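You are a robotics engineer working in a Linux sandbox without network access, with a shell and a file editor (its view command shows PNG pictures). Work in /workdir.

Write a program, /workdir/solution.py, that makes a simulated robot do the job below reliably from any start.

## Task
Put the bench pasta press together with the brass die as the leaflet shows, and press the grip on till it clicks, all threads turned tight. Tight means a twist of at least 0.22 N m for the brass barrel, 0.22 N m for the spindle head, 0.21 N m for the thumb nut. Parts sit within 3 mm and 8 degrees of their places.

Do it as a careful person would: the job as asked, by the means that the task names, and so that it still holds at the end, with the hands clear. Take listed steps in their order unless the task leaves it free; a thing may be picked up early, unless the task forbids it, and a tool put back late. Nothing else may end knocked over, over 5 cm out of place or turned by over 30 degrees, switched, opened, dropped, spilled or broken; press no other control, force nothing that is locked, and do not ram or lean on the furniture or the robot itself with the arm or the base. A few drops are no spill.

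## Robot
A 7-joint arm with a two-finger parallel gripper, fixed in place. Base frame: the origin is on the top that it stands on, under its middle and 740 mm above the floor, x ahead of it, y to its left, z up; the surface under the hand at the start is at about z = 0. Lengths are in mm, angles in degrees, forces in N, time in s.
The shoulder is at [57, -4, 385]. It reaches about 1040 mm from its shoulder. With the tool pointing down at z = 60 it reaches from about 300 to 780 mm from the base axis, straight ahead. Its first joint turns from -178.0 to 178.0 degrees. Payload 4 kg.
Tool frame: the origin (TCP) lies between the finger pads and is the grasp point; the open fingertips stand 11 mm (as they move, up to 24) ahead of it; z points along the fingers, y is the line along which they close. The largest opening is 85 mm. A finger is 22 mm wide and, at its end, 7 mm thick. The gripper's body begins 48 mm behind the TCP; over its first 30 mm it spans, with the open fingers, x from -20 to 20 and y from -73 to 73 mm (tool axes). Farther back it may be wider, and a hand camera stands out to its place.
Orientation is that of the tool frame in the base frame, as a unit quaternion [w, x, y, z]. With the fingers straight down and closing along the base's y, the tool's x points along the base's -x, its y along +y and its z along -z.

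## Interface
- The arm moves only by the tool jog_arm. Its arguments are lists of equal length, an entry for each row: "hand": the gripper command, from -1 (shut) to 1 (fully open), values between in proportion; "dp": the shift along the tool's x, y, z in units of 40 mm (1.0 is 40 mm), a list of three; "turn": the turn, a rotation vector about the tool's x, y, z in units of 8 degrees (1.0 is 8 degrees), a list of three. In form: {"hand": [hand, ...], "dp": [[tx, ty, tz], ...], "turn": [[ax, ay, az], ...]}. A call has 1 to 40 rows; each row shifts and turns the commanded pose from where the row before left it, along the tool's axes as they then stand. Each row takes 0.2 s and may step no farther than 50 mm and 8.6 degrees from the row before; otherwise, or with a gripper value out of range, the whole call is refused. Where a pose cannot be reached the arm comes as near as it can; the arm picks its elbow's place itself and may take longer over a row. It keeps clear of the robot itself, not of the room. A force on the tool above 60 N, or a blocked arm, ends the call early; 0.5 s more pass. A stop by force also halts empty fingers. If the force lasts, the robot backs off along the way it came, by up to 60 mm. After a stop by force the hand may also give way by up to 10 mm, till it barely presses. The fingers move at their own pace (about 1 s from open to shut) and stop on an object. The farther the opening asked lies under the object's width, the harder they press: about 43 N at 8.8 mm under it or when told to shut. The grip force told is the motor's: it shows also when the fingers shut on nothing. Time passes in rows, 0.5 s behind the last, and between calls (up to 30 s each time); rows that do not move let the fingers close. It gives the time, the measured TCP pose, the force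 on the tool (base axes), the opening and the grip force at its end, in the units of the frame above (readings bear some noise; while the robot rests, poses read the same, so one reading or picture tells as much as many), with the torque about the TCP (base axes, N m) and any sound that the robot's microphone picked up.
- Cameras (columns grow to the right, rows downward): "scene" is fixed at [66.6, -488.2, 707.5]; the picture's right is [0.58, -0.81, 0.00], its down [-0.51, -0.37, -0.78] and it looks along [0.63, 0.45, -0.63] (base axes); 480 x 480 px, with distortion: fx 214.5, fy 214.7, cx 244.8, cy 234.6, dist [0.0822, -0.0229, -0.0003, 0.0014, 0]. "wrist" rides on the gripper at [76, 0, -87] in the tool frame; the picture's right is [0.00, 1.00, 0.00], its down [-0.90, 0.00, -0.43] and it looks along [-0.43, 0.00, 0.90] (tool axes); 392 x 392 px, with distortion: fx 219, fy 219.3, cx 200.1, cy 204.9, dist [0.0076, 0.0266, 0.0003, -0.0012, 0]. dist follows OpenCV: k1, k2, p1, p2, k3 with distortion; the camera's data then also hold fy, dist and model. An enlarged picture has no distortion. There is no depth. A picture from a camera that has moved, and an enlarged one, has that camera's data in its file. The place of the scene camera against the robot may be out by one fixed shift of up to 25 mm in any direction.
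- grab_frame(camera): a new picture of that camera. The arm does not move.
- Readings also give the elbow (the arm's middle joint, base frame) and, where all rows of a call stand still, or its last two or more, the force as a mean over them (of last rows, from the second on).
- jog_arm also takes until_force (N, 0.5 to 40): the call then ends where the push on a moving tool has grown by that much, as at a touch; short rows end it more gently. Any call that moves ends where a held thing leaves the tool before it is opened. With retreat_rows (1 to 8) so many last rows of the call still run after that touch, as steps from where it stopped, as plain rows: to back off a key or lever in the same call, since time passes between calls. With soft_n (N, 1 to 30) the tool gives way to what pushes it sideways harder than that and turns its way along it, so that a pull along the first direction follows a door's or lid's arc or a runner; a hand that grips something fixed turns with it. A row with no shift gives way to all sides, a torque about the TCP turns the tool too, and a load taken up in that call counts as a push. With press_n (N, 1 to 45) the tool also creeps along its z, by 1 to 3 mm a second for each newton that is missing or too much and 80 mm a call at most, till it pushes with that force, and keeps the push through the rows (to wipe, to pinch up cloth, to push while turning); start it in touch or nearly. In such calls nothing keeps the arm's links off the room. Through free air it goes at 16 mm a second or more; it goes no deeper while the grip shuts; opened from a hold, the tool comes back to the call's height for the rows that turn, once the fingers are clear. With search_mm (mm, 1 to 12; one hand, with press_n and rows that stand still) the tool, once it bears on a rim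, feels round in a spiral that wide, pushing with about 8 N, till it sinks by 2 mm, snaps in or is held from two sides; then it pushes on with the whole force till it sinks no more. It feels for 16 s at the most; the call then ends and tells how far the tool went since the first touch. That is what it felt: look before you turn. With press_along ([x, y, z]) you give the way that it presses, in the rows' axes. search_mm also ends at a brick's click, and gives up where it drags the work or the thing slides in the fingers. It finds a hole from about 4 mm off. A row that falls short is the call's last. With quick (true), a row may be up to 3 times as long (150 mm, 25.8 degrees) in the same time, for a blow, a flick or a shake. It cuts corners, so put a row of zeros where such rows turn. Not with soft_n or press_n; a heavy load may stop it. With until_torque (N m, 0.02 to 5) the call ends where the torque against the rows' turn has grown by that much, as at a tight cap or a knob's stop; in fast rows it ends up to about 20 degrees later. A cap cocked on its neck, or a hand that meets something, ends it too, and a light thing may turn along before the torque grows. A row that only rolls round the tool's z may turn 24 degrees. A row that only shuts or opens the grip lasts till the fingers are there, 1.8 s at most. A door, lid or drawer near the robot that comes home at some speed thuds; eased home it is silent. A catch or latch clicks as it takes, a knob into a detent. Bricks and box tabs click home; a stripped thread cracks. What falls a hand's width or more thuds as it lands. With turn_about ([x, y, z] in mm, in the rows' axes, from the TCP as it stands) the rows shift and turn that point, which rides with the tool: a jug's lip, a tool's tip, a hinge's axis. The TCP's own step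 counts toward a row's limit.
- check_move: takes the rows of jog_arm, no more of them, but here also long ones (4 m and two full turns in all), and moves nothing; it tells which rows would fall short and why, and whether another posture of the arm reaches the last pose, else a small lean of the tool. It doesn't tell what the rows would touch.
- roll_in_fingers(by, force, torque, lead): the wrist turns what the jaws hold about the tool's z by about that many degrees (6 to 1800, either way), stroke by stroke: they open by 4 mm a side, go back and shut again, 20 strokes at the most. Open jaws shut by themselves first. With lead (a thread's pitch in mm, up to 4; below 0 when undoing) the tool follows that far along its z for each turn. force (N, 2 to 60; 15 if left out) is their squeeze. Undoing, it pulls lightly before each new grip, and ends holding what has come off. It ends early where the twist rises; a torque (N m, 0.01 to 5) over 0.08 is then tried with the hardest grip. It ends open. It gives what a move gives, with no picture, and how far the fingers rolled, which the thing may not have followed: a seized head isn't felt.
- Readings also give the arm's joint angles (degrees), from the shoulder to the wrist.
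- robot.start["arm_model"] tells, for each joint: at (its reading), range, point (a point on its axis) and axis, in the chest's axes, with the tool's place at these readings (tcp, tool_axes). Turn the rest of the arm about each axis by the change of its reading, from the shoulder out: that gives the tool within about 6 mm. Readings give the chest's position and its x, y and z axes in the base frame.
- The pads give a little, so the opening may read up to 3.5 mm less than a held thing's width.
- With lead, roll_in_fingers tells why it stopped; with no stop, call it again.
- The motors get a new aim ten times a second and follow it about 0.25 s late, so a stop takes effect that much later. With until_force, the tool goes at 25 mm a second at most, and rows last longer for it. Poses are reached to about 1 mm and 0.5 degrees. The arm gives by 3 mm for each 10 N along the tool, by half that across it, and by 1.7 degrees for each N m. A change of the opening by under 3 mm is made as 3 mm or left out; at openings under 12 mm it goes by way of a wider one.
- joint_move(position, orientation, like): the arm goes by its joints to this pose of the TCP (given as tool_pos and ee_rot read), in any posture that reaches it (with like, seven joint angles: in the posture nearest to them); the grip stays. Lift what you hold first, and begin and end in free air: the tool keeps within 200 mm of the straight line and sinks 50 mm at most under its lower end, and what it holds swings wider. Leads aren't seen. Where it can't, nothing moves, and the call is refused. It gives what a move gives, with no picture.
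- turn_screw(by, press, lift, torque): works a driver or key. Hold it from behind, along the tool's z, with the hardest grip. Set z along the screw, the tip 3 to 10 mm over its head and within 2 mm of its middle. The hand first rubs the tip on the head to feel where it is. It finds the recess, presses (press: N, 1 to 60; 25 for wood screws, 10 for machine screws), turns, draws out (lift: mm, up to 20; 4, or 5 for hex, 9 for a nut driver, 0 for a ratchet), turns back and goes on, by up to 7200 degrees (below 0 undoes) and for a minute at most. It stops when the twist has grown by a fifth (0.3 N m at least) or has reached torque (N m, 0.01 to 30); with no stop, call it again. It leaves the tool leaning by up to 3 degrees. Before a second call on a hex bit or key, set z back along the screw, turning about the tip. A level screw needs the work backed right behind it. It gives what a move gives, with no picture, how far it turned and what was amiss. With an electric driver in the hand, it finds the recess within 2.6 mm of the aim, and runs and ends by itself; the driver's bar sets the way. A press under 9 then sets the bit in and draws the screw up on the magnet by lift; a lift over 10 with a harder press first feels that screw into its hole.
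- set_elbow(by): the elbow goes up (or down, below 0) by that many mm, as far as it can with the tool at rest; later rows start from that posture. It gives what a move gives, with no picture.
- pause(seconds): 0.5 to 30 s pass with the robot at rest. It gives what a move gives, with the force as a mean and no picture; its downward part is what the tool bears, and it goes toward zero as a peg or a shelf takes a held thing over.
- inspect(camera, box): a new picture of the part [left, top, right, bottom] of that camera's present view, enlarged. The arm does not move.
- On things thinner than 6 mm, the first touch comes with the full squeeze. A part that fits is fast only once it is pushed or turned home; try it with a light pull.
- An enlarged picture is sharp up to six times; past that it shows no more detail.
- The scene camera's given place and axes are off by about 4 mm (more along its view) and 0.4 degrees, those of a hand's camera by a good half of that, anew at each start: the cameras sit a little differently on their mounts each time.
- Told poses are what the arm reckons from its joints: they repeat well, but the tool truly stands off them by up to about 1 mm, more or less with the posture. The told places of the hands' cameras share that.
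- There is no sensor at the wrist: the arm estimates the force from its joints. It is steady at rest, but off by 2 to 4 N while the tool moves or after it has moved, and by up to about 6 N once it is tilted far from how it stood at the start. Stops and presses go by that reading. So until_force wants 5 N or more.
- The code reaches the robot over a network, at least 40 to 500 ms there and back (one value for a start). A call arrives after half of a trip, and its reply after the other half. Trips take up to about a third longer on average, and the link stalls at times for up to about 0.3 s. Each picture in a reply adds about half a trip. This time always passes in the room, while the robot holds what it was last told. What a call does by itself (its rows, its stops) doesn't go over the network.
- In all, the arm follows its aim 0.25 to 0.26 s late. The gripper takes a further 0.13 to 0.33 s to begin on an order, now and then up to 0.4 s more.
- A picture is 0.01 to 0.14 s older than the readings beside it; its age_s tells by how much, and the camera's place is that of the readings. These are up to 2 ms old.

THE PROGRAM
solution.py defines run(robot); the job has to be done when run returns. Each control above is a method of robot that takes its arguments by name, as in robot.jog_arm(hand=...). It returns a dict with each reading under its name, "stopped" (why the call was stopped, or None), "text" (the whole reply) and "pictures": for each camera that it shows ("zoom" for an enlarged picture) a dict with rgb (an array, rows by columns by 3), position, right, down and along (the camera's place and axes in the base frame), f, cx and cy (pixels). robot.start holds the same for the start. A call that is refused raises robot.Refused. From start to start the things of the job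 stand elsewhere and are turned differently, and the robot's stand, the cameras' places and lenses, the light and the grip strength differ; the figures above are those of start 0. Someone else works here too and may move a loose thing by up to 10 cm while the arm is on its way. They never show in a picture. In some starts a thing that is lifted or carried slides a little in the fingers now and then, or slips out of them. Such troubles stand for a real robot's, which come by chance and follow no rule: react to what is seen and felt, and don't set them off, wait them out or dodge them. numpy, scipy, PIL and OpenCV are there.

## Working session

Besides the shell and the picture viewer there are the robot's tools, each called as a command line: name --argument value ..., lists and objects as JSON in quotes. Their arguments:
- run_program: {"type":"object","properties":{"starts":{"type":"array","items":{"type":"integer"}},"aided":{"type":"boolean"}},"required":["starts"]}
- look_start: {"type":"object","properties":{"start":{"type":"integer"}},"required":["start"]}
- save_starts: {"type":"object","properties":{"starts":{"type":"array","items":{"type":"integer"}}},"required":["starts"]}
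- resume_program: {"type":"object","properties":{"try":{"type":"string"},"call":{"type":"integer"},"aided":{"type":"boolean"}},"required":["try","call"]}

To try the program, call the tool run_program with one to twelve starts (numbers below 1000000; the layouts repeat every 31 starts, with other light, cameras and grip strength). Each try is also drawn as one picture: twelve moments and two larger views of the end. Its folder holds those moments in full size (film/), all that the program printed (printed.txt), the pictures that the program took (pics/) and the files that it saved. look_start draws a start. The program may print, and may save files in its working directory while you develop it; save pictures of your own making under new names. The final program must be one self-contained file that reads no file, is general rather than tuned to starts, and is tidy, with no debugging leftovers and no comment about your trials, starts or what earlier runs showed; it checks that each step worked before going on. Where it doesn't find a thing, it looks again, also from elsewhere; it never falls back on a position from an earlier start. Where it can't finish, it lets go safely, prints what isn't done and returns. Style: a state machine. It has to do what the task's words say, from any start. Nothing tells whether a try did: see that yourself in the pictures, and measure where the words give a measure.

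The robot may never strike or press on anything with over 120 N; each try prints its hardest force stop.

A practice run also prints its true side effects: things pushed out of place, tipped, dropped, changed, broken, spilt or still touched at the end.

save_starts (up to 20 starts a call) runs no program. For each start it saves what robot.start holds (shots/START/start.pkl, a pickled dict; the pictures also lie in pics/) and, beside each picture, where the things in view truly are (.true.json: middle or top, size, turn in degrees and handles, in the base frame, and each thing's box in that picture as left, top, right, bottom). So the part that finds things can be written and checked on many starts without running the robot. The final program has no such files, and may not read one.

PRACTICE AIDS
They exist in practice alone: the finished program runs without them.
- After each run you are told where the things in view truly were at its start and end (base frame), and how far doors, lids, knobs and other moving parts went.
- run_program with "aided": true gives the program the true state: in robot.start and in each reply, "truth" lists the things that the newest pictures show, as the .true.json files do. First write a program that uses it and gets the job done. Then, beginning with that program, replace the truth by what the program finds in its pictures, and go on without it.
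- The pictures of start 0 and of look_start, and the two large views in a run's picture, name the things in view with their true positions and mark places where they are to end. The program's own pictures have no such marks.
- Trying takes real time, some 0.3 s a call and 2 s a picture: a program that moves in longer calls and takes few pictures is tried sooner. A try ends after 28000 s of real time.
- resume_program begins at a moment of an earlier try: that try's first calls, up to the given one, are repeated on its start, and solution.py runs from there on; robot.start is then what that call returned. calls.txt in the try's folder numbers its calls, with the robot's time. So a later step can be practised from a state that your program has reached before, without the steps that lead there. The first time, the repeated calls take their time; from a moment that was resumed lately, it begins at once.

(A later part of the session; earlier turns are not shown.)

```bash
cd /workdir && for f in src/*; do b=$(basename $f); diff -u data/src_a/$b $f; done
```

```text
--- data/src_a/60_plan.py	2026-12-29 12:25:24.206620646 +0000
+++ src/60_plan.py	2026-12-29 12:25:24.223392238 +0000
@@ -5,6 +5,7 @@
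 PUSHES = 55.0, 25.0
 BEST_REACH = 520.0
 DOWN = axes_from(-Z, -X)
+ANGULAR = CRANK, REST
 
 
 @dataclass(eq=False)
@@ -93,17 +94,26 @@
     return clear_of_part(CRANK, holds) + clear_of_part(CRANK, on_faces)
 
 
+def rest_holds():
+    """The holds across the length of the crank's rest, and across either of its rails."""
+    return [Hold(pose(X * x) @ hold_at(Z * 8, width, bite, pitch).spun(side + flip).tool, width, (5 - bite) / 4 + abs(x) / 28)
+            for x, side, width in ((0, 90, 68), (-28, 0, 48), (28, 0, 48)) for flip in (0, 180)
+            for pitch in (0, -15, 15, -30, 30) for bite in (0, 2, 4)]
+
+
 # For each round part: the stretches that the pads can bear on, the height of its centre of weight, and its weight in N.
 SEATS = {
     DIE: ([(6, 17.5, 53)], 10, 2.5), BARREL: ([(28, 96, 54.8)], 38, 4), PISTON: ([(20, 42, 18), (2, 19, 47)], 14, 0.6),
     HEAD: ([(17.5, 37.6, 39), (0, 16, 64.8), (38, 66.5, 14)], 24, 4), NUT: ([(7, 19, 27.6)], 12, 0.2),
-    GRIP: ([(30, 50, 26.5)], 28, 0.2)}
+    GRIP: ([(30, 50, 26.5)], 28, 0.2), SPARE_DIE: ([(6, 17.5, 53)], 10, 0.5)}
 
 
 @cache
 def holds_on(shape):
-    """The holds in which a part can be mounted."""
-    return crank_holds() if shape is CRANK else round_holds(shape, *SEATS[shape])
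+    """The holds in which a thing can be put in its place."""
+    if shape in ANGULAR:
+        return crank_holds() if shape is CRANK else rest_holds()
+    return round_holds(shape, *SEATS[shape])
 
 
 @cache
@@ -199,7 +209,7 @@
 
     def take(self, thing, hold, start, shunned):
         """The best way to take a thing with a hold, turned round the thing's axis if it is round; or None."""
-        spins = [hold] if thing.shape is CRANK else [hold.spun(angle) for angle in range(0, 360, 15)]
+        spins = [hold] if thing.shape in ANGULAR else [hold.spun(angle) for angle in range(0, 360, 15)]
         tools = thing.pose @ np.array([spun.tool for spun in spins])
         usable = np.flatnonzero(hold.level(tools, 0.45) & (tools[:, 2, 2] < -0.1))
         found = [(spins[k], reach) for k, reach in zip(usable, self.reaches(tools[usable], hold.width, start)) if reach]
@@ -217,7 +227,7 @@
 
     def transfer(self, thing, holds, goals, start, shunned):
         """The cheapest Transfer found that takes a thing to one of some poses, or None."""
-        spins = np.array([pose(axes=turn(Z, angle)) for angle in range(0, 1 if thing.shape is CRANK else 360, 15)])
+        spins = np.array([pose(axes=turn(Z, angle)) for angle in range(0, 1 if thing.shape in ANGULAR else 360, 15)])
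 
         def least_lean(poses, hold):
             tools = (poses @ hold.tool).reshape(-1, 4, 4)
--- data/src_a/65_bench.py	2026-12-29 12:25:24.206839670 +0000
+++ src/65_bench.py	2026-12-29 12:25:24.223704914 +0000
@@ -44,6 +44,7 @@
         self.loose = {}
         self.upset = set()
         self.missed = []
+        self.homes = {}
 
     @property
     def stand(self):
@@ -85,6 +86,18 @@
         """Takes down where a loose thing is; whatever was thought to be there has gone."""
         self.loose = {shape: other for shape, other in self.loose.items() if np.linalg.norm(other.middle - thing.middle) > 20}
         self.loose[thing.shape] = thing
+        self.note_home(thing)
+
+    def note_home(self, thing):
+        """Takes down where a thing stands that is no part of the press, unless a falling part may have moved it already."""
+        if thing.shape not in STEP_OF and not self.upset:
+            self.homes.setdefault(thing.shape, thing)
+
+    def way_home(self, thing):
+        """The shift and the turn that bring such a thing back to where it stood."""
+        home = self.homes[thing.shape]
+        yaw = wrap(bearing(home.pose[:3, 0]) - bearing(thing.pose[:3, 0]), 180) if thing.shape in ANGULAR else 0.0
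+        return home.place - thing.place, yaw
 
     def seats(self, shape, height):
         """The poses that a part can have at a height over its place, in sets, the best set first."""
@@ -106,8 +119,13 @@
     def parking(self, part):
         """The poses in which a part could be left on the table, in sets, the handiest first.
 
-        The crank may also be left on a slant, from which it sinks flat.
+        The crank may also be left on a slant, from which it sinks flat; a thing with a home goes there, or close by.
         """
+        if part.shape in self.homes:
+            shift, yaw = self.way_home(part)
+            axes = turn(Z, yaw + bearing(part.pose[:3, 0]))
+            return [np.array([pose(part.place + shift + heading(side) * off + Z * 2.5, axes)
+                              for side in range(0, 360 if off else 1, 30)]) for off in (0, 15, 30)]
         spot, sets = self.free_spot(part), []
         lies = [lie[:2] for lie in LIES[part.shape]]
         if part.shape is CRANK:
--- data/src_a/70_job.py	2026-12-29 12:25:24.207109649 +0000
+++ src/70_job.py	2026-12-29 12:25:24.224336099 +0000
@@ -121,6 +121,7 @@
         rest = recognise_rest(self.arm.picture(point, 140), point, self.bench.hiders(REST))
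         if rest:
             self.bench.fixtures[REST] = rest
+            self.bench.note_home(rest)
             note('rest',SEEN[-1],[rest],Fit(None,None),rest.middle)  #D
 
     def seek_rest(self, view):
@@ -131,6 +132,22 @@
             if REST not in self.bench.fixtures:
                 self.sight_rest(point)
 
+    def sight_bystander(self, thing):
+        """Finds the crank's rest or the spare die anew, at or round the place where it should be."""
+        bench, shape = self.bench, thing.shape
+        bench.loose.pop(shape, None)
+        if shape is REST:
+            bench.fixtures.pop(REST, None)
+            self.sight_rest(thing.middle)
+            self.seek_rest(self.arm.picture())
+            if REST in bench.fixtures:
+                bench.loose[REST] = bench.fixtures.pop(REST)
+        else:
+            self.sweep({}, thing.middle, 400)
+        if shape not in bench.loose:
+            raise Setback(f"the {shape.name} is not where it stood")
+        return bench.loose[shape]
+
     def sight_stack(self, view, point, things):
         """The shift that takes a point on some mounted things to where the view shows it; none if the held part hides them."""
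         hiders = self.bench.hiders(*(thing.shape for thing in things)) + ([self.in_hand] if self.held else [])
@@ -245,6 +262,7 @@
     CHECK = auto()
     FASTEN = auto()
     PRESS = auto()
+    TIDY = auto()
     RECOVER = auto()
     FINISH = auto()
     GIVE_UP = auto()
@@ -292,6 +310,11 @@
         """The step whose part goes on next."""
         return STEPS[len(self.bench.mounted)]
 
+    @property
+    def subject(self):
+        """The shape that is handled next: a part of the press or, once that is together, a thing to be put back."""
+        return next(iter(self.bench.homes)) if GRIP in self.secured else self.step.shape
+
     def next_task(self):
         """The state that carries the job on from how things stand."""
         if STAND not in self.bench.fixtures:
@@ -304,7 +327,7 @@
         if top is not STAND and top not in self.secured:
             return State.PRESS if top is GRIP else State.FASTEN
         if top is GRIP:
-            return State.FINISH
+            return State.TIDY if self.bench.upset and self.bench.homes else State.FINISH
         return State.LOCATE if self.step.shape in self.bench.loose else State.SURVEY
 
     def presume_mounted(self, part_pose=None):
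@@ -423,10 +446,10 @@
     def plan_transfer(self, part):
         """How to take a part, and the state to follow: it is laid better first if it can't be mounted well as it lies."""
         bench, shape = self.bench, part.shape
-        planner, seats = Planner(self.model, bench.things(shape)), bench.seats(shape, self.step.rest)
+        planner = Planner(self.model, bench.things(shape))
+        seats = bench.seats(shape, self.step.rest) if shape in STEP_OF else []
         holds = [hold.doubted(self.failed_holds) for hold in holds_on(shape)]
-        options = [(State.MOUNT, holds, seats[0], 6.5 + self.detours)]
-        options += [(State.MOUNT, holds, goals, 6.5 + self.detours) for goals in seats[1:] if self.detours > 3]
+        options = [(State.MOUNT, holds, goals, 6.5 + self.detours) for goals in seats[:None if self.detours > 3 else 1]]
         options += [(State.PARK, carrying_holds_on(shape), goals, np.inf) for goals in bench.parking(part)]
         options += [(State.MOUNT, holds, goals, np.inf) for goals in seats]
         for then, holds, goals, dearest in options:
@@ -437,7 +460,7 @@
 
     def take(self):
         """Takes the next part and lifts it clear."""
-        arm, bench, shape = self.arm, self.bench, self.step.shape
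+        arm, bench, shape = self.arm, self.bench, self.subject
         part = bench.loose[shape]
         if shape is not CRANK and abs(part.axis[2]) < 0.9:
             part = Thing(shape, pose(part.place, axes_from(part.axis, Z)))
@@ -475,7 +498,7 @@
         """Looks at a part once more before the fingers go in; gives the small motion that it is off by."""
         view, hiders = self.picture_of(part), self.bench.hiders(part.shape, REST)
         result = fit([part], [view], pose(part.middle), [1.5, 1.5, 1, 0, 0, 2], 3, hiders)
-        other, other_fit = recognise(view, part.middle, [part.shape], self.bench.upset) or (part, result)
+        other, other_fit = recognise(view, part.middle, LIES.keys() & {part.shape}, self.bench.upset) or (part, result)
         note('confirm',view,[part.moved(result.motion)],result,carry(result.motion,part.middle)-part.middle,other.middle-part.middle,round(other_fit.score,2))  #D
         moved = math.dist(other.middle, part.middle) > 5 and other_fit.evidence > 1.2 * result.evidence
         if moved or result.score < 0.42 or math.dist(carry(result.motion, part.middle), part.middle) > 5:
@@ -484,7 +507,7 @@
 
     def nudge(self):
         """Pushes a part that can't be taken where it lies a little way into the open."""
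-        arm, bench, shape = self.arm, self.bench, self.step.shape
+        arm, bench, shape = self.arm, self.bench, self.subject
         part = bench.loose[shape]
         push = Planner(self.model, bench.things(shape)).push(part, arm.joints)
         log('push',push and (round(push.cost,1),push.shift,round(angle_between(push.tool[:3,2],-Z))))  #D
@@ -497,7 +520,7 @@
         bench.upset.add(shape)
         self.clear_away()
         arm.set_opening(WIDEST)
-        return self.detour(State.LOCATE, f"the {shape.name} can't be reached")
+        return self.detour(self.next_task(), f"the {shape.name} can't be reached")
 
     def park(self):
         """Lays the held part on a free piece of the table; at worst just as it hangs in the fingers."""
@@ -519,7 +542,7 @@
         bench.loose[shape] = Thing(shape, pose(-Z * 2.5) @ goal)
         bench.upset.add(shape)
         self.back_out(reach.opening)
-        return self.detour(State.LOCATE, f"the {shape.name} can't be taken so that it goes on")
+        return self.detour(self.next_task(), f"the {shape.name} can't be brought to its place")
 
     def mount(self):
         """Sets the held part on the press; it is let go only when it has gone all the way on."""
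@@ -647,6 +670,20 @@
         self.secured.add(GRIP)
         return State.CHECK
 
+    def tidy(self):
+        """Looks whether a falling part has knocked away the crank's rest or the spare die, which then has to go back."""
+        bench = self.bench
+        thing = bench.homes[self.subject]
+        for distance in (380, 240):
+            self.look_at(thing, distance, 12 * (self.detours % 4))
+            thing = self.sight_bystander(thing)
+            shift, yaw = bench.way_home(thing)
+            log('tidy',thing.shape.name,shift,round(yaw))  #D
+            if np.linalg.norm(shift) < 43 and abs(yaw) < 25:
+                del bench.homes[thing.shape]
+                return self.next_task()
+        return self.detour(State.TAKE, f"the {thing.shape.name} is out of place")
+
     def recover(self):
         """Finds out whether the hand still holds its part, and gets it clear of things."""
         arm = self.arm
@@ -656,12 +693,12 @@
             self.bench.upset.add(part.shape)
             self.last_seen, self.checked = part.middle, False
             seat = self.bench.seats(part.shape, 0)[0][0]
-            if math.dist(part.place[:2], seat[:2, 3]) < 50 and part.place[2] > 80:
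+            if part.shape in STEP_OF and math.dist(part.place[:2], seat[:2, 3]) < 50 and part.place[2] > 80:
                 self.presume_mounted()
             arm.set_opening(self.held_width + 11)
         if self.router().tool_room(arm.tool[None])[0] < (8 if self.held else 20):
             self.clear_away()
-        if self.held and self.detours % 3 and self.held_width > 10:
+        if self.held and self.held.shape in STEP_OF and self.detours % 3 and self.held_width > 10:
             return State.MOUNT
         if self.held:
             self.failed_holds.append(self.hold)
@@ -683,7 +720,7 @@
         with suppress(*self.TROUBLES):
             self.clear_away()
         missing = [step.shape.name for step in STEPS if step.shape not in self.secured]
-        print(f"Not done: {', '.join(missing)}; {trouble}.")
+        print(f"Not done: {', '.join(missing) or 'tidying up'}; {trouble}.")
         return State.DONE
 
 
```

```bash
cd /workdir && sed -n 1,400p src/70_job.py
```

```text
# ---------------------------------------------------------------- moving, looking and handling

HOVER = 12.0
STROKE = 170.0


class Worker:
    """The arm at the bench: what the states of the job do with it."""

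    def __init__(self, robot):
        self.arm, self.bench = Arm(robot), Bench()
        self.model = self.arm.model
        self.held, self.held_width = None, 0.0

    # ---- moving

    def router(self):
        return Router(self.model, self.bench.things(), round(self.arm.opening), self.held)

    def try_travel(self, postures, costs):
        """Goes to the cheapest of some postures to which a way is free; gives its index, or None."""
        router = self.router()
        for k in np.argsort(costs)[:8]:
            for _ in range(3):
                stops = np.isfinite(costs[k]) and router.route(self.arm.joints, postures[k])
                if not stops:
                    break
                if self.arm.follow(stops):
                    return k
        return None

    def travel(self, postures, costs):
        index = self.try_travel(postures, costs)
        if index is None:
            self.clear_away()
            raise Setback("there is no free way for the arm")
        return index

    def go_near(self, tool, posture):
        """Goes to a tool pose in a posture like the given one, or else in any; tells whether it found a way."""
        alike, good = self.model.polish(posture[None], tool[None, :3, 3], tool[None, :3, :3], 6)
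        q = np.vstack([alike[good], self.model.postures(tool)[0]])
        costs = np.where(arm_room(self.model, q, self.bench.things()) > 5, np.abs(q - posture).max(1), np.inf)
        return self.try_travel(q, costs) is not None

    def go_above(self, point, wrist):
        """Goes with the tool pointing down to a point, with the last joint at a given angle."""
        q, _ = self.model.postures(pose(point, axes_from(-Z, point)))
        costs = self.model.strain(q)
        q[:, 6] = wrist
        self.travel(q, costs)

    def clear_away(self, far=60.0, **options):
        """Moves the hand, with what it holds, in a straight line into the freest space above or behind it."""
        router, tool = self.router(), self.arm.aim
        ways = [Z, -tool[:3, 2], *(unit(heading(side) + Z * rise) for rise in (2, 0.6, 0.15) for side in range(0, 360, 30))]
        lines = np.array([[pose(way * s) @ tool for s in np.linspace(0, far, 9)[1:]] for way in ways])
        rooms = np.minimum(router.tool_room(lines.reshape(-1, 4, 4)), 12).reshape(len(ways), -1)
        q, good = self.model.polish(np.tile(self.arm.joints, (len(ways), 1)), lines[:, -1, :3, 3], lines[:, -1, :3, :3], 6)
        good &= (self.model.margin(q).min(1) > 2) & (arm_room(self.model, q, router.things) > 5)
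        merits = rooms.min(1) + rooms.mean(1) + 12 * np.array(ways)[:, 2] + 8 * np.minimum(rooms.min(1) + 2, 0) + 100 * good
        return self.arm.glide(lines[np.argmax(merits), -1], 60, **options)

    def back_out(self, opening):
        """Opens the fingers and draws them straight back."""
        self.arm.set_opening(opening)
        self.held = None
        self.arm.glide(self.arm.aim @ pose(-Z * STAND_OFF))

    def lower(self):
        """Lowers the held part straight down till it touches, and lets go of it."""
        self.arm.glide(pose(-Z * self.arm.aim[2, 3]) @ self.arm.aim, 25, until_force=6)
        self.back_out(self.held_width + 16)

    # ---- looking

    def look_at(self, subject, distance, slant, earlier=()):
        """Goes where the camera has a clear sight of a thing, from another side than in the earlier views."""
        tools, misses = viewpoints(subject.middle, distance, slant)
        eyes = tools[:, :3, :3] @ CAMERA_PLACE + tools[:, :3, 3]
        for view in earlier:
            misses += 3 * (unit(eyes - subject.middle) @ unit(view.eye - subject.middle) > 0.92)
        router = self.router()
        free = np.flatnonzero(router.tool_room(tools) > router.ROOM)
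        q, index = self.model.postures(tools[free], (0, -25, 25))
        index = free[index]
        marks = carry(subject.pose, subject.shape.corners[::len(subject.shape.corners) // 25 + 1])
        hiders = self.bench.hiders(subject.shape)
        hidden = cache(lambda eye: 1 - in_sight(marks, np.array(eye), hiders, 6).mean())
        costs = misses[index] + self.model.effort(q, self.arm.joints) + [9 * hidden(tuple(eye)) for eye in eyes[index].round()]
        costs[np.minimum(arm_room(self.model, q, router.things), self_room(self.model, q)) < router.ROOM] = np.inf
        self.travel(q, costs)

    def picture_of(self, thing):
        return self.arm.picture(thing.middle, 1.1 * thing.shape.radius + 12)

    def sweep(self, found, centre=None, radius=np.inf):
        """Looks closely at what could be loose things in the camera's view, or at those round a centre and at that centre.

        `found` has the evidence for the things seen so far.
        """
        bench, view = self.bench, self.arm.picture()
        shapes = [shape for shape in LIES if shape not in bench.mounted]
        known = lambda: [bench.loose[shape] for shape in found if shape in bench.loose]
        points = [point for point in likely_parts(view, bench.standing() + known())
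                  if bench.on_table(point) and (centre is None or math.dist(point[:2], centre[:2]) < radius)]
        for point in points[:14] + ([] if centre is None else [centre]):
            if view.shows(view.project(point[None]), view.cover(known(), 3))[0]:
                close = self.arm.picture(point, 85)
                close.blocked |= close.cover(bench.standing(), 4)
                thing, result = recognise(close, point, shapes, bench.upset) or (None, None)
                if centre is not None: note('spot',close,[thing or Thing(NUT,pose(point))],result or Fit(None,None))  #D
                log('spot',close.n,point,thing and (thing.shape.name,thing.middle,round(result.score,2),round(result.evidence)))  #D
                if thing and result.evidence > found.get(thing.shape, 0) and not bench.deceptive(thing):
                    found[thing.shape] = result.evidence
                    bench.note(thing)
        return view

    def sight_rest(self, point):
        """Takes down where the crank's rest is, if it is near a point."""
        rest = recognise_rest(self.arm.picture(point, 140), point, self.bench.hiders(REST))
        if rest:
            self.bench.fixtures[REST] = rest
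            self.bench.note_home(rest)
            note('rest',SEEN[-1],[rest],Fit(None,None),rest.middle)  #D

    def seek_rest(self, view):
        """Searches the table in a view piece by piece, from the stand outward, till the crank's rest is known."""
        pieces = sorted(((x, y, 0) for x in range(-320, 321, 160) for y in (-220, -60, 100)), key=np.linalg.norm)
        points = carry(self.bench.stand.pose, np.array(pieces))
        for point in points[view.shows(view.project(points))]:
            if REST not in self.bench.fixtures:
                self.sight_rest(point)

    def sight_bystander(self, thing):
        """Finds the crank's rest or the spare die anew, at or round the place where it should be."""
        bench, shape = self.bench, thing.shape
        bench.loose.pop(shape, None)
        if shape is REST:
            bench.fixtures.pop(REST, None)
            self.sight_rest(thing.middle)
            self.seek_rest(self.arm.picture())
            if REST in bench.fixtures:
                bench.loose[REST] = bench.fixtures.pop(REST)
        else:
            self.sweep({}, thing.middle, 400)
        if shape not in bench.loose:
            raise Setback(f"the {shape.name} is not where it stood")
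        return bench.loose[shape]

    def sight_stack(self, view, point, things):
        """The shift that takes a point on some mounted things to where the view shows it; none if the held part hides them."""
        hiders = self.bench.hiders(*(thing.shape for thing in things)) + ([self.in_hand] if self.held else [])
        result = fit(things, [view], pose(point), [2, 2, 0.3, 0, 0, 0], 2, hiders)
        note('stack',view,things,result,result.motion[:3,3])  #D
        if self.held and (result.length < 150 or result.score < 0.35):
            return np.zeros(3)
        if result.score < 0.3:
            raise Setback(f"the {things[-1].shape.name} doesn't show where it should be")
        return result.motion[:3, 3] * [1, 1, 0]

    def sight_perched(self, part):
        """Looks from three sides for a part that was meant to be mounted; takes it down as loose if it lies on the press."""
        bench, shape, views = self.bench, part.shape, []
        bench.loose[shape] = raised = part.moved(pose(Z * (STEP_OF[shape].entry - part.place[2])))
        point = raised.place + Z * min(shape.middle[2], 30)
        for _ in range(3):
            self.look_at(raised, 240, 38, views)
            views.append(self.arm.picture(point, shape.radius + 55))
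        for v in views: note('perchview',v,[part],Fit(None,None),point,v.truth.get(part.shape.name,{}).get('centre'),v.truth.get(part.shape.name,{}).get('tilt'))  #D
        del bench.loose[shape]
        if seen := recognise_perched(shape, views, point, bench.stack):
            bench.loose[shape] = seen
            note('perched',views[-1],[seen],Fit(None,None),seen.middle,round(angle_between(seen.axis,Z)))  #D

    def sight_square(self, views):
        """Measures how the spindle head is turned, from its square."""
        head, tries = self.bench.mounted[HEAD], []
        head = head.moved(pose(self.sight_stack(views[-1], carry(head.pose, SQUARE.middle), [head])))
        for yaw in range(0, 90, 10):
            square = Thing(SQUARE, pose(head.place, turn(Z, yaw)))
            result = fit([square], views, pose(square.middle), [0.4, 0.4, 0.4, 0, 0, 5], 0.7, [head])
            tries.append((result.score, bearing(square.moved(result.motion).pose[:3, 0])))
        log('square',np.round(np.array(tries)*[100,1]).astype(int).tolist(),'stand',round(bearing(self.bench.stand.pose[:3,0]),1))  #D
        self.bench.mounted[HEAD].pose[:3, :3] = turn(Z, max(tries)[1])

    # ---- handling

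    @property
    def in_hand(self):
        return self.held.moved(self.arm.tool)

    @property
    def hold(self):
        return Hold(inverse(self.held.pose), self.held_width)

    def holding(self):
        return -4.5 < self.arm.opening - self.held_width < 3

    def measure_held(self, view=None):
        """Measures how the held part sits in the fingers."""
        if not self.holding():
            raise Setback(f"the {self.held.shape.name} has left the fingers")
        tool, part = self.arm.tool, self.in_hand
        view, pads = view or self.picture_of(part), tool @ pose(Z * (fingertip(self.held_width) - 8))
        seen, result = measure_between_pads(part, view, pads, self.bench.hiders())
        note('held',view,[seen],result,measure_between_pads.tries,np.array(gap(pads, seen.pose @ inverse(part.pose) @ pads)),seen.place)  #D
        if result.score > 0.35:
            self.held = seen.moved(inverse(tool))
        elif result.length > 4 * part.shape.radius:
            raise Setback(f"the {part.shape.name} doesn't show in the fingers")

    def bring_over(self, goal_sets, rise):
        """Brings the held part to a height over the best of some poses; gives the Reach for that pose, or None."""
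        planner = Planner(self.model, self.bench.things())
        for goals in goal_sets:
            reach = planner.set_down(self.hold, goals, self.arm.joints)
            if reach and self.go_near(pose(Z * rise) @ reach.tool, reach.posture):
                return reach
        return None

    def surround(self, part):
        """Puts the open fingers round a threaded part from above, with the wrist wound back for a stroke; gives their pose."""
        arm, hold = self.arm, STEP_OF[part.shape].thread.hold
        arm.set_opening(hold.width + 16)
        tools = np.array([part.pose @ hold.spun(angle).tool for angle in range(0, 360, 30)])
        q, index = self.model.postures(pose(Z * (part.shape.height + 55 - hold.tool[2, 3])) @ tools)
        grasp = tools[index[self.travel(q, self.model.strain(q) + np.abs(q[:, 6] - STROKE / 2) / 30)]]
        grasp = pose(self.sight_stack(self.picture_of(part), part.middle, [part])) @ grasp
        if arm.glide(grasp, 25, until_force=12):
            raise Setback(f"the fingers met something on their way round the {part.shape.name}")
        return grasp

    def screw(self, part):
        """Turns a threaded part till the twist has stopped two strokes in a row; tells whether it did."""
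        arm, step = self.arm, STEP_OF[part.shape]
        thread = step.thread
        grasp = self.surround(part)
        posture, lowest, stops = arm.joints, step.home + thread.hold.tool[2, 3], 0
        for _ in range(math.ceil((step.rest - step.home) / thread.lead * 360 / STROKE) + 8):
            stops = stops + 1 if arm.stroke(STROKE, lead=thread.lead, torque=thread.torque) else 0
            if stops == 2:
                break
            grasp[2, 3] = np.clip(arm.tool[2, 3], lowest, max(lowest, grasp[2, 3]))
            arm.rewind(grasp, posture)
        arm.glide(pose(Z * (part.shape.height + 55 - thread.hold.tool[2, 3])) @ arm.aim)
        return stops == 2


# ---------------------------------------------------------------- the job

class State(Enum):
    FIND_STAND = auto()
    CALIBRATE = auto()
    SURVEY = auto()
    SEARCH = auto()
    LOCATE = auto()
    TAKE = auto()
    NUDGE = auto()
    PARK = auto()
    MOUNT = auto()
    CHECK = auto()
    FASTEN = auto()
    PRESS = auto()
    TIDY = auto()
    RECOVER = auto()
    FINISH = auto()
    GIVE_UP = auto()
    DONE = auto()


class Job(Worker):
    """The state machine: each state has a method of its name that does the work and gives the next state."""

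    PATIENCE = 14
    TROUBLES = Setback, ValueError, cv2.error  # a picture or a plan with nothing in it raises one of the last two

    def __init__(self, robot):
        super().__init__(robot)
        self.calibrated = False
        self.checked = True
        self.secured = set()
        self.failed_grasps, self.failed_holds = [], []
        self.last_seen = None
        self.setbacks, self.trouble = Counter(), ""

    def run(self):
        state = State.FIND_STAND
        while state is not State.DONE:
            log('=====',state.name,len(self.bench.mounted),'t',self.arm.reading['t'],'call',COUNT[0]); checkpoint(self,state)  #D
            try:
                state = getattr(self, state.name.lower())()
            except self.TROUBLES as setback:
                log('SETBACK',setback); print(round(self.arm.reading['t']),COUNT[0],state.name,setback)  #D
                state = self.detour(State.RECOVER, str(setback))

    @property
    def detours(self):
        """How often the present step has not gone the straight way."""
        return self.setbacks[len(self.secured)]

    def detour(self, state, trouble):
        """Takes down a trouble; gives the state that deals with it, unless the present step has had too many."""
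        self.trouble = trouble
        self.setbacks[len(self.secured)] += 1
        return state if self.detours <= self.PATIENCE else State.GIVE_UP

    @property
    def step(self):
        """The step whose part goes on next."""
        return STEPS[len(self.bench.mounted)]

    @property
    def subject(self):
        """The shape that is handled next: a part of the press or, once that is together, a thing to be put back."""
        return next(iter(self.bench.homes)) if GRIP in self.secured else self.step.shape

    def next_task(self):
        """The state that carries the job on from how things stand."""
        if STAND not in self.bench.fixtures:
            return State.FIND_STAND
        if not self.calibrated:
            return State.CALIBRATE
        top = self.bench.stack[-1].shape
        if top is not STAND and not self.checked:
            return State.CHECK
        if top is not STAND and top not in self.secured:
            return State.PRESS if top is GRIP else State.FASTEN
        if top is GRIP:
            return State.TIDY if self.bench.upset and self.bench.homes else State.FINISH
        return State.LOCATE if self.step.shape in self.bench.loose else State.SURVEY

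    def presume_mounted(self, part_pose=None):
        """Counts the next part as let go on the press, which has yet to be checked."""
        step = self.step
        height = step.rest if step.thread or step.shape is GRIP else step.home
        seat = self.bench.seats(step.shape, height)[0][0]
        self.bench.loose.pop(step.shape, None)
        self.bench.mounted[step.shape] = Thing(step.shape, seat if part_pose is None else pose(seat[:3, 3], part_pose[:3, :3]))
        self.checked = False

    def find_stand(self):
        """Looks for the stand from where the hand is, then all round from higher up, then from either side."""
        start = self.arm.tool[:3, 3] * [1, 1, 0]
        stations = [(turn(Z, side) @ start + Z * 450, wrist) for side in (0, -35, 35) for wrist in (90, -30, -150)]
        for station in [None, *stations]:
            if station:
                self.go_above(*station)
            for point in likely_stands(self.arm.picture()):
                stand = recognise_stand(self.arm.picture(point, 170), point)
                if stand:
                    self.bench.set_stand(stand)
                    return State.CALIBRATE
        raise Setback("the stand is nowhere to be seen")

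    def calibrate(self):
        """Measures the stand, and with it how the camera sits on the hand, from five sides."""
        stand, side, views = self.bench.stand, np.copysign(1, self.arm.joints[6]), []
        for height, wrist in ((470, 135), (470, -15), (170, -15), (170, -135), (170, 105)):
            self.go_above(stand.place + Z * height, side * wrist)
            views.append(self.arm.picture(stand.place + Z * 95, 55 if height < 200 else 70))
        result = fit([stand], views, pose(stand.place + Z * 90), [8, 8, 0, 0, 0, 3], 5, camera_slack=(3, 0.4))
        note('cal',views[-1],[stand.moved(result.motion)],result,result.camera[:3,3],stand.moved(result.motion).place)  #D
        if result.score < 0.4:
            del self.bench.fixtures[STAND]
            raise Setback("what looked like the stand doesn't measure like it")
        self.arm.mount_error = self.arm.mount_error @ result.camera
        self.bench.set_stand(stand.moved(result.motion))
        self.calibrated = True
        return State.SURVEY

    def survey(self):
        """Looks for the next part where it was last seen, or else for all loose things from over the stand."""
        arm, bench, shape = self.arm, self.bench, self.step.shape
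        stand, found = bench.stand, {}
        if self.last_seen is not None:
            below = self.last_seen * [1, 1, 0]
            self.look_at(Thing(shape, pose(below)), 380, 0)
            self.sweep(found, below, 300)
        if shape not in found:
            for side in (0, 120, 240):
                q, _ = self.model.postures([pose(stand.place + Z * 470, stand.pose[:3, :3] @ turn(Z, side + 90 + off) @ DOWN)
                                            for off in (-15, 0, 15)])
                self.travel(q, self.model.effort(q, arm.joints))
                if LEAFLET not in bench.fixtures:
                    bench.fixtures[LEAFLET] = recognise_leaflet([arm.picture()], stand)
                    note('leaflet',SEEN[-1],[bench.fixtures[LEAFLET]],Fit(None,None),bench.fixtures[LEAFLET].middle)  #D
                self.seek_rest(self.sweep(found))
        return State.LOCATE if shape in found else State.SEARCH

    def search(self):
        """Looks for a lost part under the ring, then on each piece of the table that the camera has not yet had in plain view."""
        bench, shape = self.bench, self.step.shape
        bench.upset.add(shape)
        unseen, found = bench.table_marks(), {}
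        spot, distance, slant = bench.stand.place, 260, 50
        for _ in range(16):
            with suppress(Setback):
                self.look_at(Thing(shape, pose(spot * [1, 1, 0])), distance, slant)
            view = self.sweep(found, spot)
```

```bash
cd /workdir && sed -n 400,730p src/70_job.py
```

```text
            view = self.sweep(found, spot)
            if shape in found:
                return State.LOCATE
            mask = view.cover(bench.standing())
            plain = np.all([view.shows(view.project(unseen + 30 * way), mask) for way in (X, Y, -X, -Y)], axis=0)
            plain &= np.linalg.norm(unseen - view.eye, axis=1) < 650
            unseen = unseen[~plain & (np.linalg.norm(unseen - spot, axis=1) > 70)]
            log('unseen',len(unseen),carry(inverse(bench.stand.pose),spot))  #D
            if not len(unseen):
                break
            neighbours = np.sum(np.linalg.norm(unseen - unseen[:, None], axis=2) < 200, axis=1)
            spot = unseen[np.argmax(neighbours - np.linalg.norm(unseen - bench.stand.place, axis=1) / 25)]
            distance, slant = 380, 12 * (1 + self.detours % 3)
        bench.missed.clear()
        self.presume_mounted()
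        raise Setback(f"the {shape.name} is nowhere on the table")

    def locate(self):
        """Measures the next part and its neighbours where they lie, from above and from one side."""
        bench, shape = self.bench, self.step.shape
        part = bench.loose[shape]
        if part.middle[2] > 70:
            self.presume_mounted()
            return State.CHECK
        found, views, self.last_seen = {}, [], part.middle
        for slant in (10, 35, 50):
            if shape not in found:
                self.look_at(part, 290, slant, views)
                views.append(self.sweep(found, part.middle, 150))
        if shape not in found:
            bench.missed.append(part)
            bench.loose.pop(shape, None)
            raise Setback(f"the {shape.name} is no longer where it was")
        part = bench.loose[shape]
        if REST not in bench.fixtures or shape is CRANK:
            self.sight_rest(part.middle)
        views = [self.picture_of(part)]
        self.look_at(part, 200, 35, views)
        views.append(self.picture_of(part))
        part, result = refine(part, views, bench.hiders(shape, REST))
        for v in views: note('refine',v,[part],result,part.middle,round(angle_between(part.axis,Z)))  #D
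        if result.score < 0.36:
            raise Setback(f"the {shape.name} doesn't show in the same place from both sides")
        bench.loose[shape] = part
        return State.TAKE

    def plan_transfer(self, part):
        """How to take a part, and the state to follow: it is laid better first if it can't be mounted well as it lies."""
        bench, shape = self.bench, part.shape
        planner = Planner(self.model, bench.things(shape))
        seats = bench.seats(shape, self.step.rest) if shape in STEP_OF else []
        holds = [hold.doubted(self.failed_holds) for hold in holds_on(shape)]
        options = [(State.MOUNT, holds, goals, 6.5 + self.detours) for goals in seats[:None if self.detours > 3 else 1]]
        options += [(State.PARK, carrying_holds_on(shape), goals, np.inf) for goals in bench.parking(part)]
        options += [(State.MOUNT, holds, goals, np.inf) for goals in seats]
        for then, holds, goals, dearest in options:
            transfer = planner.transfer(part, holds, goals, self.arm.joints, self.failed_grasps)
            if transfer and transfer.cost < dearest:
                return transfer, then
        return None, State.NUDGE

    def take(self):
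        """Takes the next part and lifts it clear."""
        arm, bench, shape = self.arm, self.bench, self.subject
        part = bench.loose[shape]
        if shape is not CRANK and abs(part.axis[2]) < 0.9:
            part = Thing(shape, pose(part.place, axes_from(part.axis, Z)))
        transfer, then = self.plan_transfer(part)
        if transfer is None:
            return then
        hold, reach = transfer.hold, transfer.take
        log('plan',then.name,round(transfer.cost,1),'w',hold.width,'open',reach.opening,'lean',round(angle_between(reach.tool[:3,2],-Z)),'pitch',round(angle_between(hold.tool[:3,2],-Z)),hold.tool[:3,3],round(hold.cost,1),round(hold.sway,1))  #D
        arm.set_opening(reach.opening)
        if not self.go_near(reach.tool @ pose(-Z * STAND_OFF), reach.posture):
            self.failed_grasps.append(reach.tool)
            raise Setback(f"there is no free way to the {shape.name}")
        grasp = self.confirm_place(part) @ reach.tool
        arm.glide(grasp @ pose(-Z * STAND_OFF * 0.7))
        arm.glide(grasp, 25, until_force=10)
        self.held_width = hold.width
        if gap(arm.tool, grasp)[0] < 3.5:
            arm.set_opening(hold.width - 12)
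        if not self.holding():
            self.failed_grasps.append(grasp)
            self.back_out(reach.opening)
            raise Setback(f"the fingers did not get hold of the {shape.name}")
        self.held = Thing(shape, inverse(hold.tool))
        del bench.loose[shape]
        if self.clear_away(70, until_force=18) and self.holding():
            arm.glide(grasp, 25, until_force=10)
            self.failed_grasps.append(grasp)
            self.back_out(reach.opening)
            bench.loose[shape] = part
            raise Setback(f"the {shape.name} did not come away")
        self.measure_held()
        return then

    def confirm_place(self, part):
        """Looks at a part once more before the fingers go in; gives the small motion that it is off by."""
        view, hiders = self.picture_of(part), self.bench.hiders(part.shape, REST)
        result = fit([part], [view], pose(part.middle), [1.5, 1.5, 1, 0, 0, 2], 3, hiders)
        other, other_fit = recognise(view, part.middle, LIES.keys() & {part.shape}, self.bench.upset) or (part, result)
        note('confirm',view,[part.moved(result.motion)],result,carry(result.motion,part.middle)-part.middle,other.middle-part.middle,round(other_fit.score,2))  #D
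        moved = math.dist(other.middle, part.middle) > 5 and other_fit.evidence > 1.2 * result.evidence
        if moved or result.score < 0.42 or math.dist(carry(result.motion, part.middle), part.middle) > 5:
            raise Setback(f"the {part.shape.name} has been moved")
        return pose(-Z * result.motion[2, 3]) @ result.motion

    def nudge(self):
        """Pushes a part that can't be taken where it lies a little way into the open."""
        arm, bench, shape = self.arm, self.bench, self.subject
        part = bench.loose[shape]
        push = Planner(self.model, bench.things(shape)).push(part, arm.joints)
        log('push',push and (round(push.cost,1),push.shift,round(angle_between(push.tool[:3,2],-Z))))  #D
        arm.set_opening(0)
        if not (push and self.go_near(push.tool @ pose(-Z * STAND_OFF), push.posture)):
            raise Setback(f"the {shape.name} can't be reached")
        if not arm.glide(push.tool, 25, until_force=8):
            arm.glide(pose(push.shift) @ push.tool, 18, until_force=12)
        bench.loose[shape] = part.moved(pose((arm.tool - push.tool)[:3, 3] * [0.8, 0.8, 0]))
        bench.upset.add(shape)
        self.clear_away()
        arm.set_opening(WIDEST)
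        return self.detour(self.next_task(), f"the {shape.name} can't be reached")

    def park(self):
        """Lays the held part on a free piece of the table; at worst just as it hangs in the fingers."""
        arm, bench, shape = self.arm, self.bench, self.held.shape
        low = max(carry(self.held.pose, shape.corners)[:, 2].max(), fingertip(self.held_width) + 5)
        spot = bench.free_spot(self.in_hand) + Z * low
        hanging = np.array([pose(spot, turn(Z, yaw) @ DOWN) @ self.held.pose for yaw in range(0, 360, 30)])
        reach = self.bring_over([*bench.parking(self.in_hand), hanging], 45)
        if reach is None:
            self.clear_away()
            raise Setback(f"the {shape.name} can't be set down as it is held")
        goal = reach.tool @ self.held.pose
        with suppress(Setback):
            self.measure_held()
        if self.holding() and not arm.glide(pose(Z * 12) @ goal @ self.hold.tool, 25, until_force=10):
            arm.glide(pose(-Z * 4.5) @ goal @ self.hold.tool, 12, until_force=6)
        if not self.holding():
            raise Setback(f"the {shape.name} has left the fingers")
        bench.loose[shape] = Thing(shape, pose(-Z * 2.5) @ goal)
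        bench.upset.add(shape)
        self.back_out(reach.opening)
        return self.detour(self.next_task(), f"the {shape.name} can't be brought to its place")

    def mount(self):
        """Sets the held part on the press; it is let go only when it has gone all the way on."""
        arm, bench, step = self.arm, self.bench, self.step
        rise = step.entry + HOVER - step.rest
        reach = self.bring_over(bench.seats(step.shape, step.rest), rise)
        if reach is None:
            self.failed_holds.append(self.hold)
            return State.PARK
        seat = reach.tool @ self.held.pose
        mouth = seat[:3, 3] + Z * (step.entry - step.rest)
        below = [bench.mounted[CRANK]] if step.shape is GRIP else bench.stack[-2:]
        for _ in range(3):
            view = arm.picture(mouth + Z * (HOVER / 2 + step.shape.height / 4), max(45, 1.3 * step.shape.radius))
            self.measure_held(view)
            goal = pose(self.sight_stack(view, mouth, below)) @ seat @ self.hold.tool
            far, wide = gap(arm.tool @ self.held.pose, pose(Z * rise) @ goal @ self.held.pose)
            log('off',round(far,1),round(wide,1))  #D
            if far < 3 and wide < 2.5:
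                break
            arm.glide(pose(Z * rise) @ goal, 25, until_force=12)
        arm.heard = ""
        stopped = arm.glide(pose(Z * (rise - HOVER + 4)) @ goal, 25, until_force=10)
        if not stopped:
            arm.glide(pose(-Z * (0 if step.slides_home else 3)) @ goal, 12, until_force=8)
        log('depth',self.in_hand.place[2]-step.rest)  #D
        if self.holding() and self.in_hand.place[2] > step.rest + 2.3:
            arm.jog(np.zeros((4, 6)), press_n=11, search_mm=3, press_along=(-arm.tool[2, :3]).tolist())
            log('depth after search',self.in_hand.place[2]-step.rest)  #D
            if step.slides_home and self.in_hand.place[2] < step.entry - 10:
                arm.glide(pose(Z * (step.rest - self.in_hand.place[2])) @ arm.aim, 25, until_force=8)
        self.measure_held()
        if self.in_hand.place[2] > step.rest + (10 if step.slides_home else 3.2):
            arm.glide(pose(Z * (step.entry + HOVER - self.in_hand.place[2])) @ arm.aim, 30)
            raise Setback(f"the {step.shape.name} did not go on")
        self.presume_mounted(seat)
        self.back_out(reach.opening)
        return State.CHECK

    def check(self):
        """Looks whether the top part of the press sits in its place."""
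        bench, views = self.bench, []
        part = bench.stack[-1]
        shape, step = part.shape, STEP_OF[part.shape]
        for _ in range(3):
            self.look_at(part, 170, 10 if shape is PISTON else 35, views)
            if shape is GRIP:
                self.sight_crank()
                part.pose[:2, 3] = bench.seats(GRIP, 0)[0][0][:2, 3]
            views.append(self.picture_of(part))
            seen, result = measure_mounted(part, views, bench.hiders(shape))
            off, lean = seen.place - part.place, angle_between(seen.axis, Z)
            note('check',views[-1],[seen],result,off,round(lean,1),round(wrap(bearing(seen.pose[:3,0])-bearing(part.pose[:3,0])),1))  #D
            shown = result.score > (0.35 if shape is PISTON else 0.5) and seen.place[2] > step.home - 3.5
            shown = shown and (shape is not PISTON or shows_white(seen, views[-1], bench.stack[:-1]))
            if shown and np.hypot(*off[:2]) < 3 and off[2] < 2.5 and lean < 11:
                if shape is HEAD and HEAD in self.secured:
                    self.sight_square([self.arm.picture(carry(part.pose, SQUARE.middle), 22)])
                if shape is CRANK:
                    part.pose[:3, :3] = seen.pose[:3, :3]
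                if shape is NUT and NUT in self.secured:
                    self.sight_crank()
                if step.thread is None and shape is not GRIP:
                    self.secured.add(shape)
                self.checked, self.last_seen = True, None
                self.failed_grasps, self.failed_holds = [], []
                return self.next_task()
        del bench.mounted[shape]
        self.secured.discard(shape)
        bench.upset.add(shape)
        if shown and result.score > 0.5:
            bench.loose[shape] = seen
        else:
            self.sight_perched(part)
        if shape in bench.loose:
            self.checked = True
            return self.detour(State.TAKE, f"the {shape.name} does not sit right")
        self.last_seen = part.middle
        raise Setback(f"the {shape.name} is not on the press")

    def sight_crank(self):
        """Measures which way the crank points; the nut holds it level, but it has some play on its square."""
        crank = self.bench.mounted[CRANK]
        crank.pose[:3, :3] = axes_from(Z, crank.pose[:3, 0])
        view = self.picture_of(crank)
        result = fit([crank], [view], crank.pose, [1, 1, 0.5, 0, 0, 6], 5, self.bench.hiders(CRANK))
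        crank.pose[:3, :3] = result.motion[:3, :3] @ crank.pose[:3, :3]
        note('crank',view,[crank],result,round(wrap(bearing(crank.pose[:3,0])-bearing(self.bench.stand.pose[:3,0])),1))  #D

    def fasten(self):
        """Screws the top part tight."""
        part = self.bench.stack[-1]
        self.checked = False
        if not self.screw(part):
            raise Setback(f"the {part.shape.name} did not come tight")
        part.pose[2, 3] = STEP_OF[part.shape].home
        self.secured.add(part.shape)
        return State.CHECK

    def press(self):
        """Presses the grip on with the shut fingers till it clicks, then makes sure that the threads are still tight."""
        arm, grip = self.arm, self.bench.mounted[GRIP]
        clicked = lambda: "snap" in arm.heard or "click" in arm.heard
        self.checked = False
        if not clicked():
            arm.set_opening(0)
            touch = grip.place + Z * (GRIP.height + fingertip(0))
            q, _ = self.model.postures([pose(touch + Z * 30, turn(Z, side) @ DOWN) for side in range(0, 360, 30)])
            self.travel(q, self.model.effort(q, arm.joints))
            above = pose(touch + self.sight_stack(self.picture_of(grip), grip.middle, [grip]) + Z * 8, arm.aim[:3, :3])
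            arm.glide(above)
            if not arm.glide(pose(-Z * 18) @ above, 10, until_force=6):
                raise Setback("the fingers did not meet the grip")
            for push in (12, 20, 28, 36, 45):
                if not clicked():
                    arm.jog(np.zeros((6, 6)), press_n=push)
            if not clicked():
                arm.glide(pose(-Z * 2.5) @ arm.aim, 5)
            arm.glide(pose(Z * 30) @ above, 40)
            if not clicked():
                raise Setback("the grip did not click")
        grip.pose[2, 3] = STEP_OF[GRIP].home
        if not self.screw(self.bench.mounted[NUT]):
            raise Setback("the threads did not come tight again")
        self.secured.add(GRIP)
        return State.CHECK

    def tidy(self):
        """Looks whether a falling part has knocked away the crank's rest or the spare die, which then has to go back."""
        bench = self.bench
        thing = bench.homes[self.subject]
        for distance in (380, 240):
            self.look_at(thing, distance, 12 * (self.detours % 4))
            thing = self.sight_bystander(thing)
            shift, yaw = bench.way_home(thing)
            log('tidy',thing.shape.name,shift,round(yaw))  #D
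            if np.linalg.norm(shift) < 43 and abs(yaw) < 25:
                del bench.homes[thing.shape]
                return self.next_task()
        return self.detour(State.TAKE, f"the {thing.shape.name} is out of place")

    def recover(self):
        """Finds out whether the hand still holds its part, and gets it clear of things."""
        arm = self.arm
        arm.call("pause", seconds=2)
        if self.held and not self.holding():
            part, self.held = self.in_hand, None
            self.bench.upset.add(part.shape)
            self.last_seen, self.checked = part.middle, False
            seat = self.bench.seats(part.shape, 0)[0][0]
            if part.shape in STEP_OF and math.dist(part.place[:2], seat[:2, 3]) < 50 and part.place[2] > 80:
                self.presume_mounted()
            arm.set_opening(self.held_width + 11)
        if self.router().tool_room(arm.tool[None])[0] < (8 if self.held else 20):
            self.clear_away()
        if self.held and self.held.shape in STEP_OF and self.detours % 3 and self.held_width > 10:
            return State.MOUNT
        if self.held:
            self.failed_holds.append(self.hold)
            return State.PARK
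        return self.next_task()

    def finish(self):
        self.clear_away()
        print("The press is together: its threads are tight and the grip has clicked on.")
        return State.DONE

    def give_up(self):
        """Lays down what the hand holds, gets clear, and tells what is not done."""
        trouble = self.trouble
        for lay_down in (self.park, self.park, self.lower):
            with suppress(*self.TROUBLES):
                if self.held and self.holding():
                    lay_down()
        with suppress(*self.TROUBLES):
            self.clear_away()
        missing = [step.shape.name for step in STEPS if step.shape not in self.secured]
        print(f"Not done: {', '.join(missing) or 'tidying up'}; {trouble}.")
        return State.DONE


def run(robot):
    Job(robot).run()
```

```bash
cd /workdir && cat dev/dry_tidy.py && cat dev/t_hide.py && cat dev/build.sh && cat src/55_debug.py && ls runs | tail -30 && ls data
```

```text
import sys; sys.path[:0]=['/workdir/dev']
from dry import *
def sb(s,thing): 
    b=s.bench; t=b.loose.get(thing.shape) or b.fixtures.pop(thing.shape); t=t.moved(pose(-Z*t.place[2])); b.loose[t.shape]=t; return t
Dry.sight_bystander=sb
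rng=np.random.default_rng(int(sys.argv[1]))
for k in list(W)[int(sys.argv[1])::2]:
    for sh in (REST,SPARE_DIE):
        j=world(k,7); b=j.bench; home=b.fixtures.pop(sh,None) or b.loose.get(sh)
        if not home: continue
        b.homes[sh]=home
        while True:
            t=put(j,sh,(0,0),rng,home.middle,120)
            if math.dist(t.middle,home.middle)>50: break
        t0=time.time(); ok=j.go(); builtins.print(k,sh.name,t.middle[:2].round(),ok,short()[:130],round(math.dist(b.loose[sh].middle,home.middle)),flush=True)


import zlib
class Clumsy(Job):
    PATIENCE = 8
    def __init__(self, robot):
        super().__init__(robot)
        self.hidden = set(); self.rng = np.random.default_rng(zlib.crc32(robot.start['pictures']['wrist']['rgb'].tobytes())); self.goals = None
    def truth(self, shape):
        t = getattr(SEEN[-1], 'truth', {}).get(shape.name)
        return t and (t['centre'], 'tilt', t['tilt'])
    def take(self):
        p = self.bench.loose[self.step.shape]
        log('TRUE', p.shape.name, self.truth(p.shape), 'est', p.middle, round(angle_between(p.axis, Z)))
        return super().take()
    def plan_transfer(self, part):
        shape, bench, rng = part.shape, self.bench, self.rng; self.goals = None
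        if shape not in self.hidden:
            planner = Planner(self.model, bench.things(shape)); under = shape is not BARREL and rng.random() < 0.6
            for k in range(40):
                xy = heading(rng.uniform(0, 360)) * rng.uniform(0, 32) if under and k < 3 else np.array([rng.uniform(-540, 580), rng.uniform(-370, 380), 0])
                spot = carry(bench.stand.pose, xy)
                if not (under and k < 3) and (not 260 < np.linalg.norm(spot) < 830 or (np.linalg.norm(xy) < 380 and xy[1] < 60)): continue
                tilt, roll, _ = LIES[shape][0]
                rests = [resting(shape, tilt, roll, 2.5) @ pose(axes=turn(Z, s)) for s in (range(0, 360, 15) if tilt else [0])]
                ok = [y for y in range(0, 360, 15) if clearance(carry(pose(spot, turn(Z, y)) @ rests[0], shape.corners)[None], 0.0, bench.things(shape))[0] > 8]
                if not ok: continue
                goals = np.array([pose(spot, turn(Z, y)) @ r for y in ok for r in rests])
                transfer = planner.transfer(part, holds_on(shape), goals, self.arm.joints, self.failed_grasps)
                if transfer:
                    self.goals = goals
                    return transfer, State.PARK
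            self.hidden.add(shape)
        return super().plan_transfer(part)
    def park(self):
        if self.goals is None: return super().park()
        goals, self.goals, arm, shape = self.goals, None, self.arm, self.held.shape
        self.hidden.add(shape)
        reach = self.bring_over([goals], 10)
        if reach is None: return super().park()
        arm.glide(pose(-Z * 4) @ reach.tool, 12, until_force=6)
        log('DROP', shape.name, carry(inverse(self.bench.stand.pose), self.in_hand.middle))
        self.bench.loose[shape] = self.in_hand
        self.back_out(reach.opening); self.clear_away()
        del self.bench.loose[shape]
        self.setbacks[len(self.secured)] = 0; self.last_seen = None
        return State.SURVEY
def run(robot):
    global print
    import builtins; say = builtins.print; print = lambda *a, **k: say(*a, **k) if k or isinstance(a[0], str) else None
    Clumsy(robot).run()
#!/bin/bash
# build.sh [extras]: debug build; build.sh final: stripped build
cd /workdir; cat src/*.py > lib.py
if [ "$1" = final ]; then grep -v '  #D$' lib.py > solution.py; else cat lib.py $@ > solution.py; fi
import pickle, os  #D
def note(tag,view,things,result,*more):  #D
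    log(tag,view.n,things[-1].shape.name,'score',round(result.score,2),'len',round(result.length),*more)  #D
    os.makedirs('dbg',exist_ok=True)  #D
    im=np.ascontiguousarray((255*(view.rgb[...,::-1]/255.)**.8).astype('u1')); im[view.blocked>0]//=2  #D
    _,px,_=view.trace(things,5/view.scale(things[-1].middle))  #D
    for p in px: cv2.circle(im,tuple(np.round(p*8).astype(int).tolist()),5,(0,255,0),-1,cv2.LINE_AA,3)  #D
    cv2.putText(im,f'{view.n} {tag} {result.score:.2f}',(3,14),0,.5,(0,255,255),1); cv2.imwrite(f'dbg/{view.n:03d}_{tag}.jpg',im)  #D
    pickle.dump(dict(png=cv2.imencode('.png',view.rgb)[1],focal=view.focal,centre=view.centre,camera=view.camera,blocked=np.packbits(view.blocked),tool=view.tool,opening=view.opening,things=[(t.shape.name,t.pose) for t in things],world=[(t.shape.name,t.pose) for t in JOB[0].bench.things()],held=JOB[0].held and (JOB[0].held.shape.name,JOB[0].held.pose,JOB[0].held_width)),open(f'dbg/{view.n:03d}_{tag}.pkl','wb'))  #D
JOB=[]  #D
def checkpoint(job,state):  #D
    JOB[:]=[job]; os.makedirs('dbg',exist_ok=True); T=lambda d:{k.name:v.pose for k,v in d.items()}; b=job.bench; a=job.arm  #D
    pickle.dump(dict(state=state.name,fixtures=T(b.fixtures),mounted=T(b.mounted),loose=T(b.loose),upset=[s.name for s in b.upset],secured=[s.name for s in job.secured],held=job.held and (job.held.shape.name,job.held.pose),job={k:getattr(job,k) for k in ('held_width','calibrated','checked','failed_grasps','last_seen','setbacks')},arm={k:getattr(a,k) for k in ('asked_opening','aim','mount_error','heard')},joints=a.joints,start={k:v for k,v in a.robot.start.items() if k!='pictures'}|{'pictures':{'wrist':a.lens}} if COUNT[0]==0 else None),open(f'dbg/{COUNT[0]:03d}_ck_{state.name}.pkl','wb'))  #D
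045_start19
045_start22
045_start24
045_start8
046_start167
046_start168
046_start169
046_start170
046_start171
046_start172
046_start173
046_start174
046_start175
046_start177
046_start178
046_start179
047_start15
048_start15
049_start180
049_start181
049_start182
049_start183
049_start184
049_start185
049_start186
049_start187
049_start188
049_start189
049_start190
049_start191
b032
b033
b034
b035
b036
b037
b039
b042
b043
b044
ck
final_a.py
hand
leaflets.pkl
meas1
r028
sq
src_a
survey
worlds.pkl
worlds17.pkl
```

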